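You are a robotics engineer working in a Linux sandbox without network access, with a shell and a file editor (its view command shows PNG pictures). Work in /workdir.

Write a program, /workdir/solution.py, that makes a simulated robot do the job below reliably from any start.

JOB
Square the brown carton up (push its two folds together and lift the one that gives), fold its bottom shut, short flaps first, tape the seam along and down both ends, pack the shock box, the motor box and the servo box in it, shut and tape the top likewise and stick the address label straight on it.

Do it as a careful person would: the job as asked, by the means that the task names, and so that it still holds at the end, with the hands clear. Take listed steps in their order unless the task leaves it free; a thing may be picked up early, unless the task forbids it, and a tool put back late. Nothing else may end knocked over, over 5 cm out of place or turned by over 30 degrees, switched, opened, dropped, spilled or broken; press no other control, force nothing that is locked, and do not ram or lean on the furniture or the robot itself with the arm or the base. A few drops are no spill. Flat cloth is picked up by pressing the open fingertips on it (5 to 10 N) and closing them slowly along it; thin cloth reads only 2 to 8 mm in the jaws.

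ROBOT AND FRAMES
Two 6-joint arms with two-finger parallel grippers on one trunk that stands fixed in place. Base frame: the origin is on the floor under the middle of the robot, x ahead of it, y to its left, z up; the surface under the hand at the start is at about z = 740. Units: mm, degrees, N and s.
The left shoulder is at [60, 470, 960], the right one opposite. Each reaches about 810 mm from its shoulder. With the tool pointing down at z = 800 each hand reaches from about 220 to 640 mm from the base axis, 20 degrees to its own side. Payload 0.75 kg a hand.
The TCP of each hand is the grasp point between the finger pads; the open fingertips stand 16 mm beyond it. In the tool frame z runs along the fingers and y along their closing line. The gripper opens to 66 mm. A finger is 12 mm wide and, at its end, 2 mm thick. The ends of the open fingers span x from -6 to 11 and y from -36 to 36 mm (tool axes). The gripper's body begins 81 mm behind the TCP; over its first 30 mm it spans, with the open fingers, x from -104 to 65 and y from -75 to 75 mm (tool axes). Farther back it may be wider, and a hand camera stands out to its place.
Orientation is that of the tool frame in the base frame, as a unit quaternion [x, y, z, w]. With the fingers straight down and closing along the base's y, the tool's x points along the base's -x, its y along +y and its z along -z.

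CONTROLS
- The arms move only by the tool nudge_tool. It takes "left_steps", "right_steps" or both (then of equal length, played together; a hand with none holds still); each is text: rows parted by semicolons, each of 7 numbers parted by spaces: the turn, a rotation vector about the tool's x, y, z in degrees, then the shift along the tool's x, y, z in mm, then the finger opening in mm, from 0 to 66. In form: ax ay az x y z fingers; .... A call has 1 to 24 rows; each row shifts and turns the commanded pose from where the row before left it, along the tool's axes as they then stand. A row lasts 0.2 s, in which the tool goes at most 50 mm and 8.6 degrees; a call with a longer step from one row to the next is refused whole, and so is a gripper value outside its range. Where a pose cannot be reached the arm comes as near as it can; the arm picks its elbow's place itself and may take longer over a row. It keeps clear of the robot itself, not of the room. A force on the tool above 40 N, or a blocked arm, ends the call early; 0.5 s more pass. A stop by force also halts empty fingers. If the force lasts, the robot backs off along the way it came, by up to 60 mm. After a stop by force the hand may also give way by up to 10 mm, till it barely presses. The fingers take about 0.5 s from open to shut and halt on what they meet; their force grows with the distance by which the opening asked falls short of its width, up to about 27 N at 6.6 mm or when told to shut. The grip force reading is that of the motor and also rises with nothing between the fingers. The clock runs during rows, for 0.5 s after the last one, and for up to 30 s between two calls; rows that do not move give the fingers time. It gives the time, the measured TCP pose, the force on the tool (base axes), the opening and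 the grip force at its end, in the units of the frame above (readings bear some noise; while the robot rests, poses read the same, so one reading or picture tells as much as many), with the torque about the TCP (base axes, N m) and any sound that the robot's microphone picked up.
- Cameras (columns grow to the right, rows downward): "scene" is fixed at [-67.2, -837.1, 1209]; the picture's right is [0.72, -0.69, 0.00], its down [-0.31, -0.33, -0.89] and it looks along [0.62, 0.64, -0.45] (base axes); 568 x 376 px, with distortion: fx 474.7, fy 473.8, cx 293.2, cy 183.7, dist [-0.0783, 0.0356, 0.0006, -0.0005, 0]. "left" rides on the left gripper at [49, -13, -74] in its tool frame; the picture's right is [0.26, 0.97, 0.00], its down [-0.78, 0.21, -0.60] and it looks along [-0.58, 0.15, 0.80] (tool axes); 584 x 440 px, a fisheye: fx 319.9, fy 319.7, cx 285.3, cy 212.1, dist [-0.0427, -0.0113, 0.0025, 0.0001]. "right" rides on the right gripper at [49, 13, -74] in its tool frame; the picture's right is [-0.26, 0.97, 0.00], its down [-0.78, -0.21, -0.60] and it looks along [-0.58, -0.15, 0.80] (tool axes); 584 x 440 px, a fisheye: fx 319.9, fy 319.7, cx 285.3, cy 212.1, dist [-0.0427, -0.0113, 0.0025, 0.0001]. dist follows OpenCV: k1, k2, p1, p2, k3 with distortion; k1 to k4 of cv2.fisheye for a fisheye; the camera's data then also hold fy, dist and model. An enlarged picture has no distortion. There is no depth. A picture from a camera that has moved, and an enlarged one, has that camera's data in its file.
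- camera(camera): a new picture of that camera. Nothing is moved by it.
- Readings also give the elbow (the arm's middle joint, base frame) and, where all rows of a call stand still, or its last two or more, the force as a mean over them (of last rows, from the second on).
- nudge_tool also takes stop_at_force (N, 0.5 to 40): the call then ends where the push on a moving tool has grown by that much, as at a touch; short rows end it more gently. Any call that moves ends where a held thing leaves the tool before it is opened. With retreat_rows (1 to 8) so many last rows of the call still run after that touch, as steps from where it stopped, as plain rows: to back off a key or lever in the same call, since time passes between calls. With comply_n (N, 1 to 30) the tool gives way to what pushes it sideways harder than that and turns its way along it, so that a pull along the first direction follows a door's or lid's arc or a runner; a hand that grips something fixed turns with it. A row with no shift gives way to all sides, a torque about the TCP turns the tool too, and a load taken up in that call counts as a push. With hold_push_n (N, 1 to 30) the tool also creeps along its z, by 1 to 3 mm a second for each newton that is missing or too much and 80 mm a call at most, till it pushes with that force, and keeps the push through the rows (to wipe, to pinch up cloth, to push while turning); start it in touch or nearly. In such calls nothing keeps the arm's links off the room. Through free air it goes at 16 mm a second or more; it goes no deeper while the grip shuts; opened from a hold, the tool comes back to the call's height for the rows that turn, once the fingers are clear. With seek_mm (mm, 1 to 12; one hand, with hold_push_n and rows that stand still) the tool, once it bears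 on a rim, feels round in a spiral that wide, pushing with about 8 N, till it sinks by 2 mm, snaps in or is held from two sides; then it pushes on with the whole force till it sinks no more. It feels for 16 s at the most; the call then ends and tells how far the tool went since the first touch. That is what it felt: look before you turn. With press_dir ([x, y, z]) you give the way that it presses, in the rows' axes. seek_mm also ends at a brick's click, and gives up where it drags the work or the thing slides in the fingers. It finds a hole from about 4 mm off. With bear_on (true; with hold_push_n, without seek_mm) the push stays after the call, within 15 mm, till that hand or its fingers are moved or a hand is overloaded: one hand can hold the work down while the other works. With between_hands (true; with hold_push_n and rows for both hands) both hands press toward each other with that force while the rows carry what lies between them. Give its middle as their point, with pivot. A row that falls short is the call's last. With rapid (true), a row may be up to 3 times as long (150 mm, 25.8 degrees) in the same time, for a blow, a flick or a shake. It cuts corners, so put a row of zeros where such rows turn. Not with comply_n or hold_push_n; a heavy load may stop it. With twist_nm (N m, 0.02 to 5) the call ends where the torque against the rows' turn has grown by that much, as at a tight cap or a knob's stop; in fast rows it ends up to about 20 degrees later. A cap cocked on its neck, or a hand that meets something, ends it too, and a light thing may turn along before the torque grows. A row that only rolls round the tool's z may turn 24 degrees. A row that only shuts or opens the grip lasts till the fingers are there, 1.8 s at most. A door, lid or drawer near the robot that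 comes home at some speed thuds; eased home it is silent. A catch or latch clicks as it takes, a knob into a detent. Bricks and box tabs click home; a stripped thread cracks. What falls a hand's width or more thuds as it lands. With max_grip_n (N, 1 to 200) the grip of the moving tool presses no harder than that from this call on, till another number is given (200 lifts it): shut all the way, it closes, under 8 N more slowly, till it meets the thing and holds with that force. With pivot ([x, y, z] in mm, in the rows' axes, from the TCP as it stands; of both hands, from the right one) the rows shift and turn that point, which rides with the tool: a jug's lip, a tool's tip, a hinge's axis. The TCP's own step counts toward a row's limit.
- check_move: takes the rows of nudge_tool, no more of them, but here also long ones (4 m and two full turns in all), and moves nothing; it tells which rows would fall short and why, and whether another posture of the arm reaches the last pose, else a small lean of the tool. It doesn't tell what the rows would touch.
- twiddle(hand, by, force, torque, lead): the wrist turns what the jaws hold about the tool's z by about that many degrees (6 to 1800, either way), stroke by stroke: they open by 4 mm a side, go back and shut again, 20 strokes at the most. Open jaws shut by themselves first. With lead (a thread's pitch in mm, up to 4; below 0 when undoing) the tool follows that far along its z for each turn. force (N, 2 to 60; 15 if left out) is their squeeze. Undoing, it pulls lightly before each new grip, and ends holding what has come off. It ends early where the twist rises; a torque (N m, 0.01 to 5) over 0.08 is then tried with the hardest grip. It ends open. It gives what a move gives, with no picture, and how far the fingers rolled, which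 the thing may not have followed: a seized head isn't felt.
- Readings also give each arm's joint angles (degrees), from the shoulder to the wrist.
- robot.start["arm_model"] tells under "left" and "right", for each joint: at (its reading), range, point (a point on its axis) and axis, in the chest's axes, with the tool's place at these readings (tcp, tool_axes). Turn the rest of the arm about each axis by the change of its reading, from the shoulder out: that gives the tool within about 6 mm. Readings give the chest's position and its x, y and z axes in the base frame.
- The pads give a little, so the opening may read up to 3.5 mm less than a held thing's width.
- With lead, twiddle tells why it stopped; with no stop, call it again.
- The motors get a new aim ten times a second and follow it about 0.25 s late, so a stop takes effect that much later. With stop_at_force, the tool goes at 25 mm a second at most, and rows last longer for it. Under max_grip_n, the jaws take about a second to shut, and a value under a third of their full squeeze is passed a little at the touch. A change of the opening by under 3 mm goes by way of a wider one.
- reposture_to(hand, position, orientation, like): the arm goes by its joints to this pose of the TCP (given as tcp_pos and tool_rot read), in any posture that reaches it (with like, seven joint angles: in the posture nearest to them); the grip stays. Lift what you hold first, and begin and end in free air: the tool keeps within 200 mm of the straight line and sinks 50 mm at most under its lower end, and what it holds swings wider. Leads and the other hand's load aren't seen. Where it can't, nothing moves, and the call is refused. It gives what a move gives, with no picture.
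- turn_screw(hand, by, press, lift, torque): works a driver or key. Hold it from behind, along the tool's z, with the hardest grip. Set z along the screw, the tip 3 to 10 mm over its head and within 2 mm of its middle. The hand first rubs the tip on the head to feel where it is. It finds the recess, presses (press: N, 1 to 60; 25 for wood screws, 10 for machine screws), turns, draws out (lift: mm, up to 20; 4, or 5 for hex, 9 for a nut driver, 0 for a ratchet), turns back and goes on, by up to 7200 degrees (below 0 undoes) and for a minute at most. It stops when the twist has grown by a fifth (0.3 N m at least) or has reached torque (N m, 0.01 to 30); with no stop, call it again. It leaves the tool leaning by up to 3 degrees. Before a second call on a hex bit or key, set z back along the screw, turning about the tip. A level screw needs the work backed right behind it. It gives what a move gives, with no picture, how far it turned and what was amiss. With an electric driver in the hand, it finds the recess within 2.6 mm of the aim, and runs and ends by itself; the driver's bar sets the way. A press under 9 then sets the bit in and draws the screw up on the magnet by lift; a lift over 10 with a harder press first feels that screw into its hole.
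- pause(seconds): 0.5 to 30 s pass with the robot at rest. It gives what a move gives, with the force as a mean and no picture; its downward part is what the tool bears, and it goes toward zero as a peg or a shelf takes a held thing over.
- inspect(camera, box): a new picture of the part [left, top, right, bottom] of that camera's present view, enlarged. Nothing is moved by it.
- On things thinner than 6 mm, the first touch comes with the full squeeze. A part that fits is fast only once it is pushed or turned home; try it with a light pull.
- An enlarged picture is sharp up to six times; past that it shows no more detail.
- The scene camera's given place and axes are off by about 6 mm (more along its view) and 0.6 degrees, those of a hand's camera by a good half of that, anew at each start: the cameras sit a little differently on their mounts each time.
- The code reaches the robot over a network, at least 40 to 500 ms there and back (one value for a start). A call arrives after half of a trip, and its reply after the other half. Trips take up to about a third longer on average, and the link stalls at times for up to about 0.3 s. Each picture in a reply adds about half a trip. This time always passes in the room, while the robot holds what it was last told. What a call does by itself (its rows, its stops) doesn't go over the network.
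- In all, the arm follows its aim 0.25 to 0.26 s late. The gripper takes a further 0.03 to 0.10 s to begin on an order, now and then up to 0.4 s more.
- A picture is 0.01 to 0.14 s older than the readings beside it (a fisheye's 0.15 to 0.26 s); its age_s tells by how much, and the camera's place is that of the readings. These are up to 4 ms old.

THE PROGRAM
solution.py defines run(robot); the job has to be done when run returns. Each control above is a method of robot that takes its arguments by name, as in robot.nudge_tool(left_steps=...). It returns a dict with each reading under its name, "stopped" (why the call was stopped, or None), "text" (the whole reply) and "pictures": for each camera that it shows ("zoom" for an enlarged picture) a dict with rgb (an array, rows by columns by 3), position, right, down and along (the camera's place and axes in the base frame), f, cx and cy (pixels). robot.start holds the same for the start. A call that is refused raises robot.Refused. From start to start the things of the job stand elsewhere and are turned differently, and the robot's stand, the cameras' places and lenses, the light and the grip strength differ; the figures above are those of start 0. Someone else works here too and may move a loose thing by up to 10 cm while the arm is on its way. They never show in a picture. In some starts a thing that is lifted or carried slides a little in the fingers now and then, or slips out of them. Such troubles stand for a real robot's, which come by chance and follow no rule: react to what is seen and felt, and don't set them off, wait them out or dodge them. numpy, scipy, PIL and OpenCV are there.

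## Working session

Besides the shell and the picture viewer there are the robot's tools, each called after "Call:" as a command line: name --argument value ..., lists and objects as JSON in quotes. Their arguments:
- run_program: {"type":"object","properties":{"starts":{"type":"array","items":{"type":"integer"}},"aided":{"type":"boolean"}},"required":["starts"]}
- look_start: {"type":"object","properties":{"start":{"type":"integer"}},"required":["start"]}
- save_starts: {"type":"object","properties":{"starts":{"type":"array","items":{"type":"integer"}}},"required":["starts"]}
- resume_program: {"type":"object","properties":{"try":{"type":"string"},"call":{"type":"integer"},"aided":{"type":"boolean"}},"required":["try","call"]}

Start 0 reads:
clock: 0.0
left_tcp_pos: [347.2, 52.7, 970.9]
left_tool_rot: [0.003, 1.0, 0.007, -0.006]
left_force: [0.1, -0.8, 0.4]
left_torque: [-0.01, -0.03, -0.03]
left_grip_width: 66.0
left_grasp_force: 0.0
left_joint angles: [55.4, 32.2, 0.0, 60.0, 0.2, 88.9, 55.0]
left_elbow: [178.6, 292.2, 1183.4]
right_tcp_pos: [362.5, -311.2, 987.3]
right_tool_rot: [-0.001, 1.0, -0.003, -0.006]
right_force: [0.0, 0.5, -0.2]
right_torque: [0.0, 0.03, -0.02]
right_grip_width: 66.1
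right_grasp_force: 0.1
right_joint angles: [27.7, -1.1, 0.0, 105.4, 0.0, 76.6, 27.6]
right_elbow: [106.1, -444.6, 1260.0]
chest position: [0.1, 0.2, 959.8]
chest axes: [[1.0, 0.0, 0.0], [0.0, 1.0, 0.0], [0.0, 0.0, 1.0]]
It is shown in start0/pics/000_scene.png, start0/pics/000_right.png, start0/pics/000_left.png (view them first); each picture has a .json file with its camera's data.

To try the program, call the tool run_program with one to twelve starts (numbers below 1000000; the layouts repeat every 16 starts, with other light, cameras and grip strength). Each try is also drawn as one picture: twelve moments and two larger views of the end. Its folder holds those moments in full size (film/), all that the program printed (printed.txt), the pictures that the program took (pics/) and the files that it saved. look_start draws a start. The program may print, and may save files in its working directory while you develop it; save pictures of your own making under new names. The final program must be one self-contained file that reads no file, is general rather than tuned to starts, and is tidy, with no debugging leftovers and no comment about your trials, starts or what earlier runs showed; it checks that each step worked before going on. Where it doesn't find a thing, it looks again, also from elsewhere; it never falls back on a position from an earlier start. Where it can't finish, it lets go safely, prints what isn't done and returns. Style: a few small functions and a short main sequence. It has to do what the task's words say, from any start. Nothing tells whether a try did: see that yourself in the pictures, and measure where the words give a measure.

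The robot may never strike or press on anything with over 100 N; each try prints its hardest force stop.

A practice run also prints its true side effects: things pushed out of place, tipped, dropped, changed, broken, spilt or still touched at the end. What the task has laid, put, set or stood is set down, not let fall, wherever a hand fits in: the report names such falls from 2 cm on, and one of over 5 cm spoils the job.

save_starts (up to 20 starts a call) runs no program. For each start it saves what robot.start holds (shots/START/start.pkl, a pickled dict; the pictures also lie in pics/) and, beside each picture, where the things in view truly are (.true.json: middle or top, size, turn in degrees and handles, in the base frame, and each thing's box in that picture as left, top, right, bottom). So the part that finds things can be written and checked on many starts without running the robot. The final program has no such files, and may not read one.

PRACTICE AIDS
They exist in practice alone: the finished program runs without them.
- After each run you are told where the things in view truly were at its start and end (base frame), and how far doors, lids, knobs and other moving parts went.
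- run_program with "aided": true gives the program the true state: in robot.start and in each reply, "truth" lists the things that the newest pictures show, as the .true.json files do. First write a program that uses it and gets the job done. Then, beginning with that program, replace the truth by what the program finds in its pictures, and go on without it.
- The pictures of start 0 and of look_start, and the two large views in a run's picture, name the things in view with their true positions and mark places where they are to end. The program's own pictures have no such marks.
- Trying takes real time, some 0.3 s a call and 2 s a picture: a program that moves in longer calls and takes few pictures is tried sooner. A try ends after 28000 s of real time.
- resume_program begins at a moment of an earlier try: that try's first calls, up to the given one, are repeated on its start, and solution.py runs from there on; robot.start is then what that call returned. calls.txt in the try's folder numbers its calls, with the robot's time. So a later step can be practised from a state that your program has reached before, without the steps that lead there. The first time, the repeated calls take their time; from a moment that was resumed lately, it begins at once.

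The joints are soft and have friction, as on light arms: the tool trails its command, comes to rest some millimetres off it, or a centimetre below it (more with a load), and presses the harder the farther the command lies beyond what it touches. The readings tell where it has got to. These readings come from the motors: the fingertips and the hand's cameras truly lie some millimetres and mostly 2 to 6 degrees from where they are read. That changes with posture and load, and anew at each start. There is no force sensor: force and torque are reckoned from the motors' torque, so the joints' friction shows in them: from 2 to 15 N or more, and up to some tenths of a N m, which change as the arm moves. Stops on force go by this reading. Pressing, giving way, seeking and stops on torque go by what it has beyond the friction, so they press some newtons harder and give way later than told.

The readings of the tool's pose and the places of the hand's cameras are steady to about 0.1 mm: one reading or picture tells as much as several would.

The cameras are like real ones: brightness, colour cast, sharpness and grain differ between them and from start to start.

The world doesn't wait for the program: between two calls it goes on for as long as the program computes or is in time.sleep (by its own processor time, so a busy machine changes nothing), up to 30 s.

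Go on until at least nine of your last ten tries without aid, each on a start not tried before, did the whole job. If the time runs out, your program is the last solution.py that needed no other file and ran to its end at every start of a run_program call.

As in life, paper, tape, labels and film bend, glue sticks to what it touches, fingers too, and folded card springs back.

```bash
cd /workdir; ls -laR . | head -50; nproc; free -g; cat start0/pics/*.json
```

```text
.:
total 16
drwxr-xr-x  4 agent agent 4096 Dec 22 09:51 .
drwxr-xr-x 22 root  root  4096 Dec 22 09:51 ..
drwxr-xr-x  2 agent agent 4096 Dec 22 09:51 pics
drwxr-xr-x  3 agent agent 4096 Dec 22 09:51 start0

./pics:
total 8
drwxr-xr-x 2 agent agent 4096 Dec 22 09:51 .
drwxr-xr-x 4 agent agent 4096 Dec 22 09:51 ..

./start0:
total 12
drwxr-xr-x 3 agent agent 4096 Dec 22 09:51 .
drwxr-xr-x 4 agent agent 4096 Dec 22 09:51 ..
drwxr-xr-x 2 agent agent 4096 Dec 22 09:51 pics

./start0/pics:
total 940
drwxr-xr-x 2 agent agent   4096 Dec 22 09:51 .
drwxr-xr-x 3 agent agent   4096 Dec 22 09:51 ..
-rw-r--r-- 1 agent agent    271 Jan  1  1970 000_left.json
-rw-r--r-- 1 agent agent 331414 Jan  1  1970 000_left.png
-rw-r--r-- 1 agent agent    275 Jan  1  1970 000_right.json
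-rw-r--r-- 1 agent agent 304921 Jan  1  1970 000_right.png
-rw-r--r-- 1 agent agent    273 Jan  1  1970 000_scene.json
-rw-r--r-- 1 agent agent 300841 Jan  1  1970 000_scene.png
2
               total        used        free      shared  buff/cache   available
Mem:               3           0           3           0           0           3
Swap:              0           0           0
{"position": [299.7, 39.4, 1045.1], "right": [-0.2516, 0.9676, 0.0171], "down": [0.7848, 0.1938, 0.5886], "along": [0.5662, 0.1615, -0.8083], "f": 319.9, "cx": 285.3, "cy": 212.1, "fy": 319.7, "dist": [-0.0427, -0.0113, 0.0025, 0.0001], "model": "fisheye", "age_s": 0.21}{"position": [314.3, -298.5, 1061.5], "right": [0.2536, 0.9673, -0.0098], "down": [0.7846, -0.1997, 0.587], "along": [0.5658, -0.1565, -0.8095], "f": 319.9, "cx": 285.3, "cy": 212.1, "fy": 319.7, "dist": [-0.0427, -0.0113, 0.0025, 0.0001], "model": "fisheye", "age_s": 0.228}{"position": [-67.2, -837.1, 1209.0], "right": [0.7234, -0.6904, 0.0], "down": [-0.3134, -0.3284, -0.891], "along": [0.6152, 0.6446, -0.4539], "f": 474.7, "cx": 293.2, "cy": 183.7, "fy": 473.8, "dist": [-0.0783, 0.0356, 0.0006, -0.0005, 0], "model": "radial", "age_s": 0.1}
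```

View /workdir/start0/pics/000_scene.png

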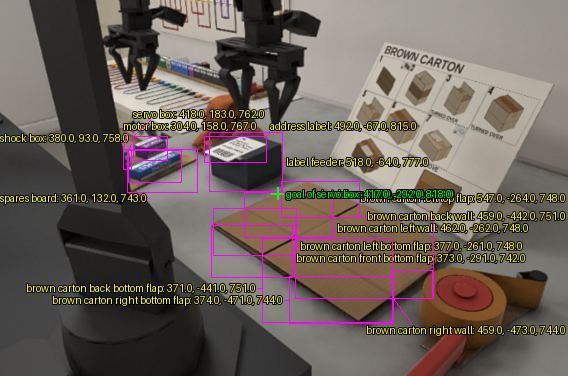

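View /workdir/start0/pics/000_right.png

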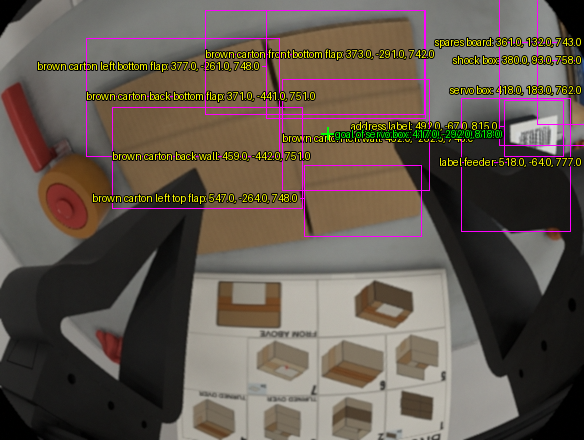

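View /workdir/start0/pics/000_left.png

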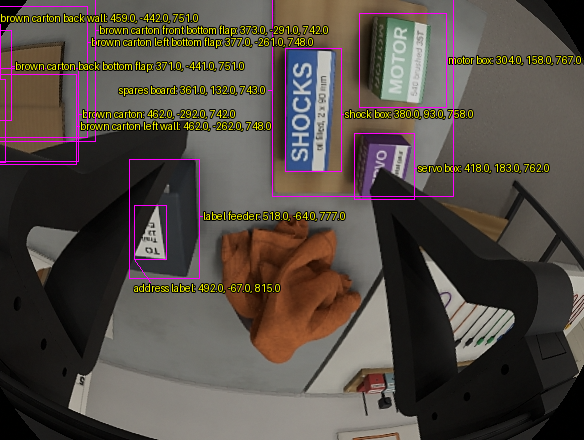

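Call:
save_starts --starts '[0,1,2,3,4,5,6,7,8,9,10,11,12,13,14,15]'

```text
shots/0: start.pkl, pics/000_scene.true.json, pics/000_right.true.json, pics/000_left.true.json
shots/1: start.pkl, pics/000_scene.true.json, pics/000_right.true.json, pics/000_left.true.json
shots/2: start.pkl, pics/000_scene.true.json, pics/000_right.true.json, pics/000_left.true.json
shots/3: start.pkl, pics/000_scene.true.json, pics/000_right.true.json, pics/000_left.true.json
shots/4: start.pkl, pics/000_scene.true.json, pics/000_right.true.json, pics/000_left.true.json
shots/5: start.pkl, pics/000_scene.true.json, pics/000_right.true.json, pics/000_left.true.json
shots/6: start.pkl, pics/000_scene.true.json, pics/000_right.true.json, pics/000_left.true.json
shots/7: start.pkl, pics/000_scene.true.json, pics/000_right.true.json, pics/000_left.true.json
shots/8: start.pkl, pics/000_scene.true.json, pics/000_right.true.json, pics/000_left.true.json
shots/9: start.pkl, pics/000_scene.true.json, pics/000_right.true.json, pics/000_left.true.json
shots/10: start.pkl, pics/000_scene.true.json, pics/000_right.true.json, pics/000_left.true.json
shots/11: start.pkl, pics/000_scene.true.json, pics/000_right.true.json, pics/000_left.true.json
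shots/12: start.pkl, pics/000_scene.true.json, pics/000_right.true.json, pics/000_left.true.json
shots/13: start.pkl, pics/000_scene.true.json, pics/000_right.true.json, pics/000_left.true.json
shots/14: start.pkl, pics/000_scene.true.json, pics/000_right.true.json, pics/000_left.true.json
shots/15: start.pkl, pics/000_scene.true.json, pics/000_right.true.json, pics/000_left.true.json
```

Call:
look_start --start 1

```text
clock: 0.0
left_tcp_pos: [348.3, 51.4, 985.5]
left_tool_rot: [0.002, 1.0, 0.008, -0.004]
left_force: [0.2, -0.4, -0.3]
left_torque: [0.0, -0.02, -0.05]
left_grip_width: 66.0
left_grasp_force: 0.1
left_joint angles: [55.5, 32.6, 0.0, 56.5, 0.0, 91.9, 55.2]
left_elbow: [179.2, 295.0, 1180.3]
right_tcp_pos: [350.0, -228.1, 1048.3]
right_tool_rot: [-0.001, 1.0, -0.004, -0.004]
right_force: [-0.1, 0.3, 1.0]
right_torque: [-0.04, 0.03, 0.01]
right_grip_width: 66.0
right_grasp_force: 0.0
right_joint angles: [39.8, 4.0, 0.0, 87.4, 0.0, 89.4, 39.7]
right_elbow: [119.1, -419.1, 1254.6]
chest position: [-0.0, -0.1, 960.1]
chest axes: [[1.0, 0.0004, 0.0], [-0.0004, 1.0, 0.0], [0.0, 0.0, 1.0]]
pictures: runs/002_start1/pics/000_scene.png, runs/002_start1/pics/000_right.png, runs/002_start1/pics/000_left.png
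```

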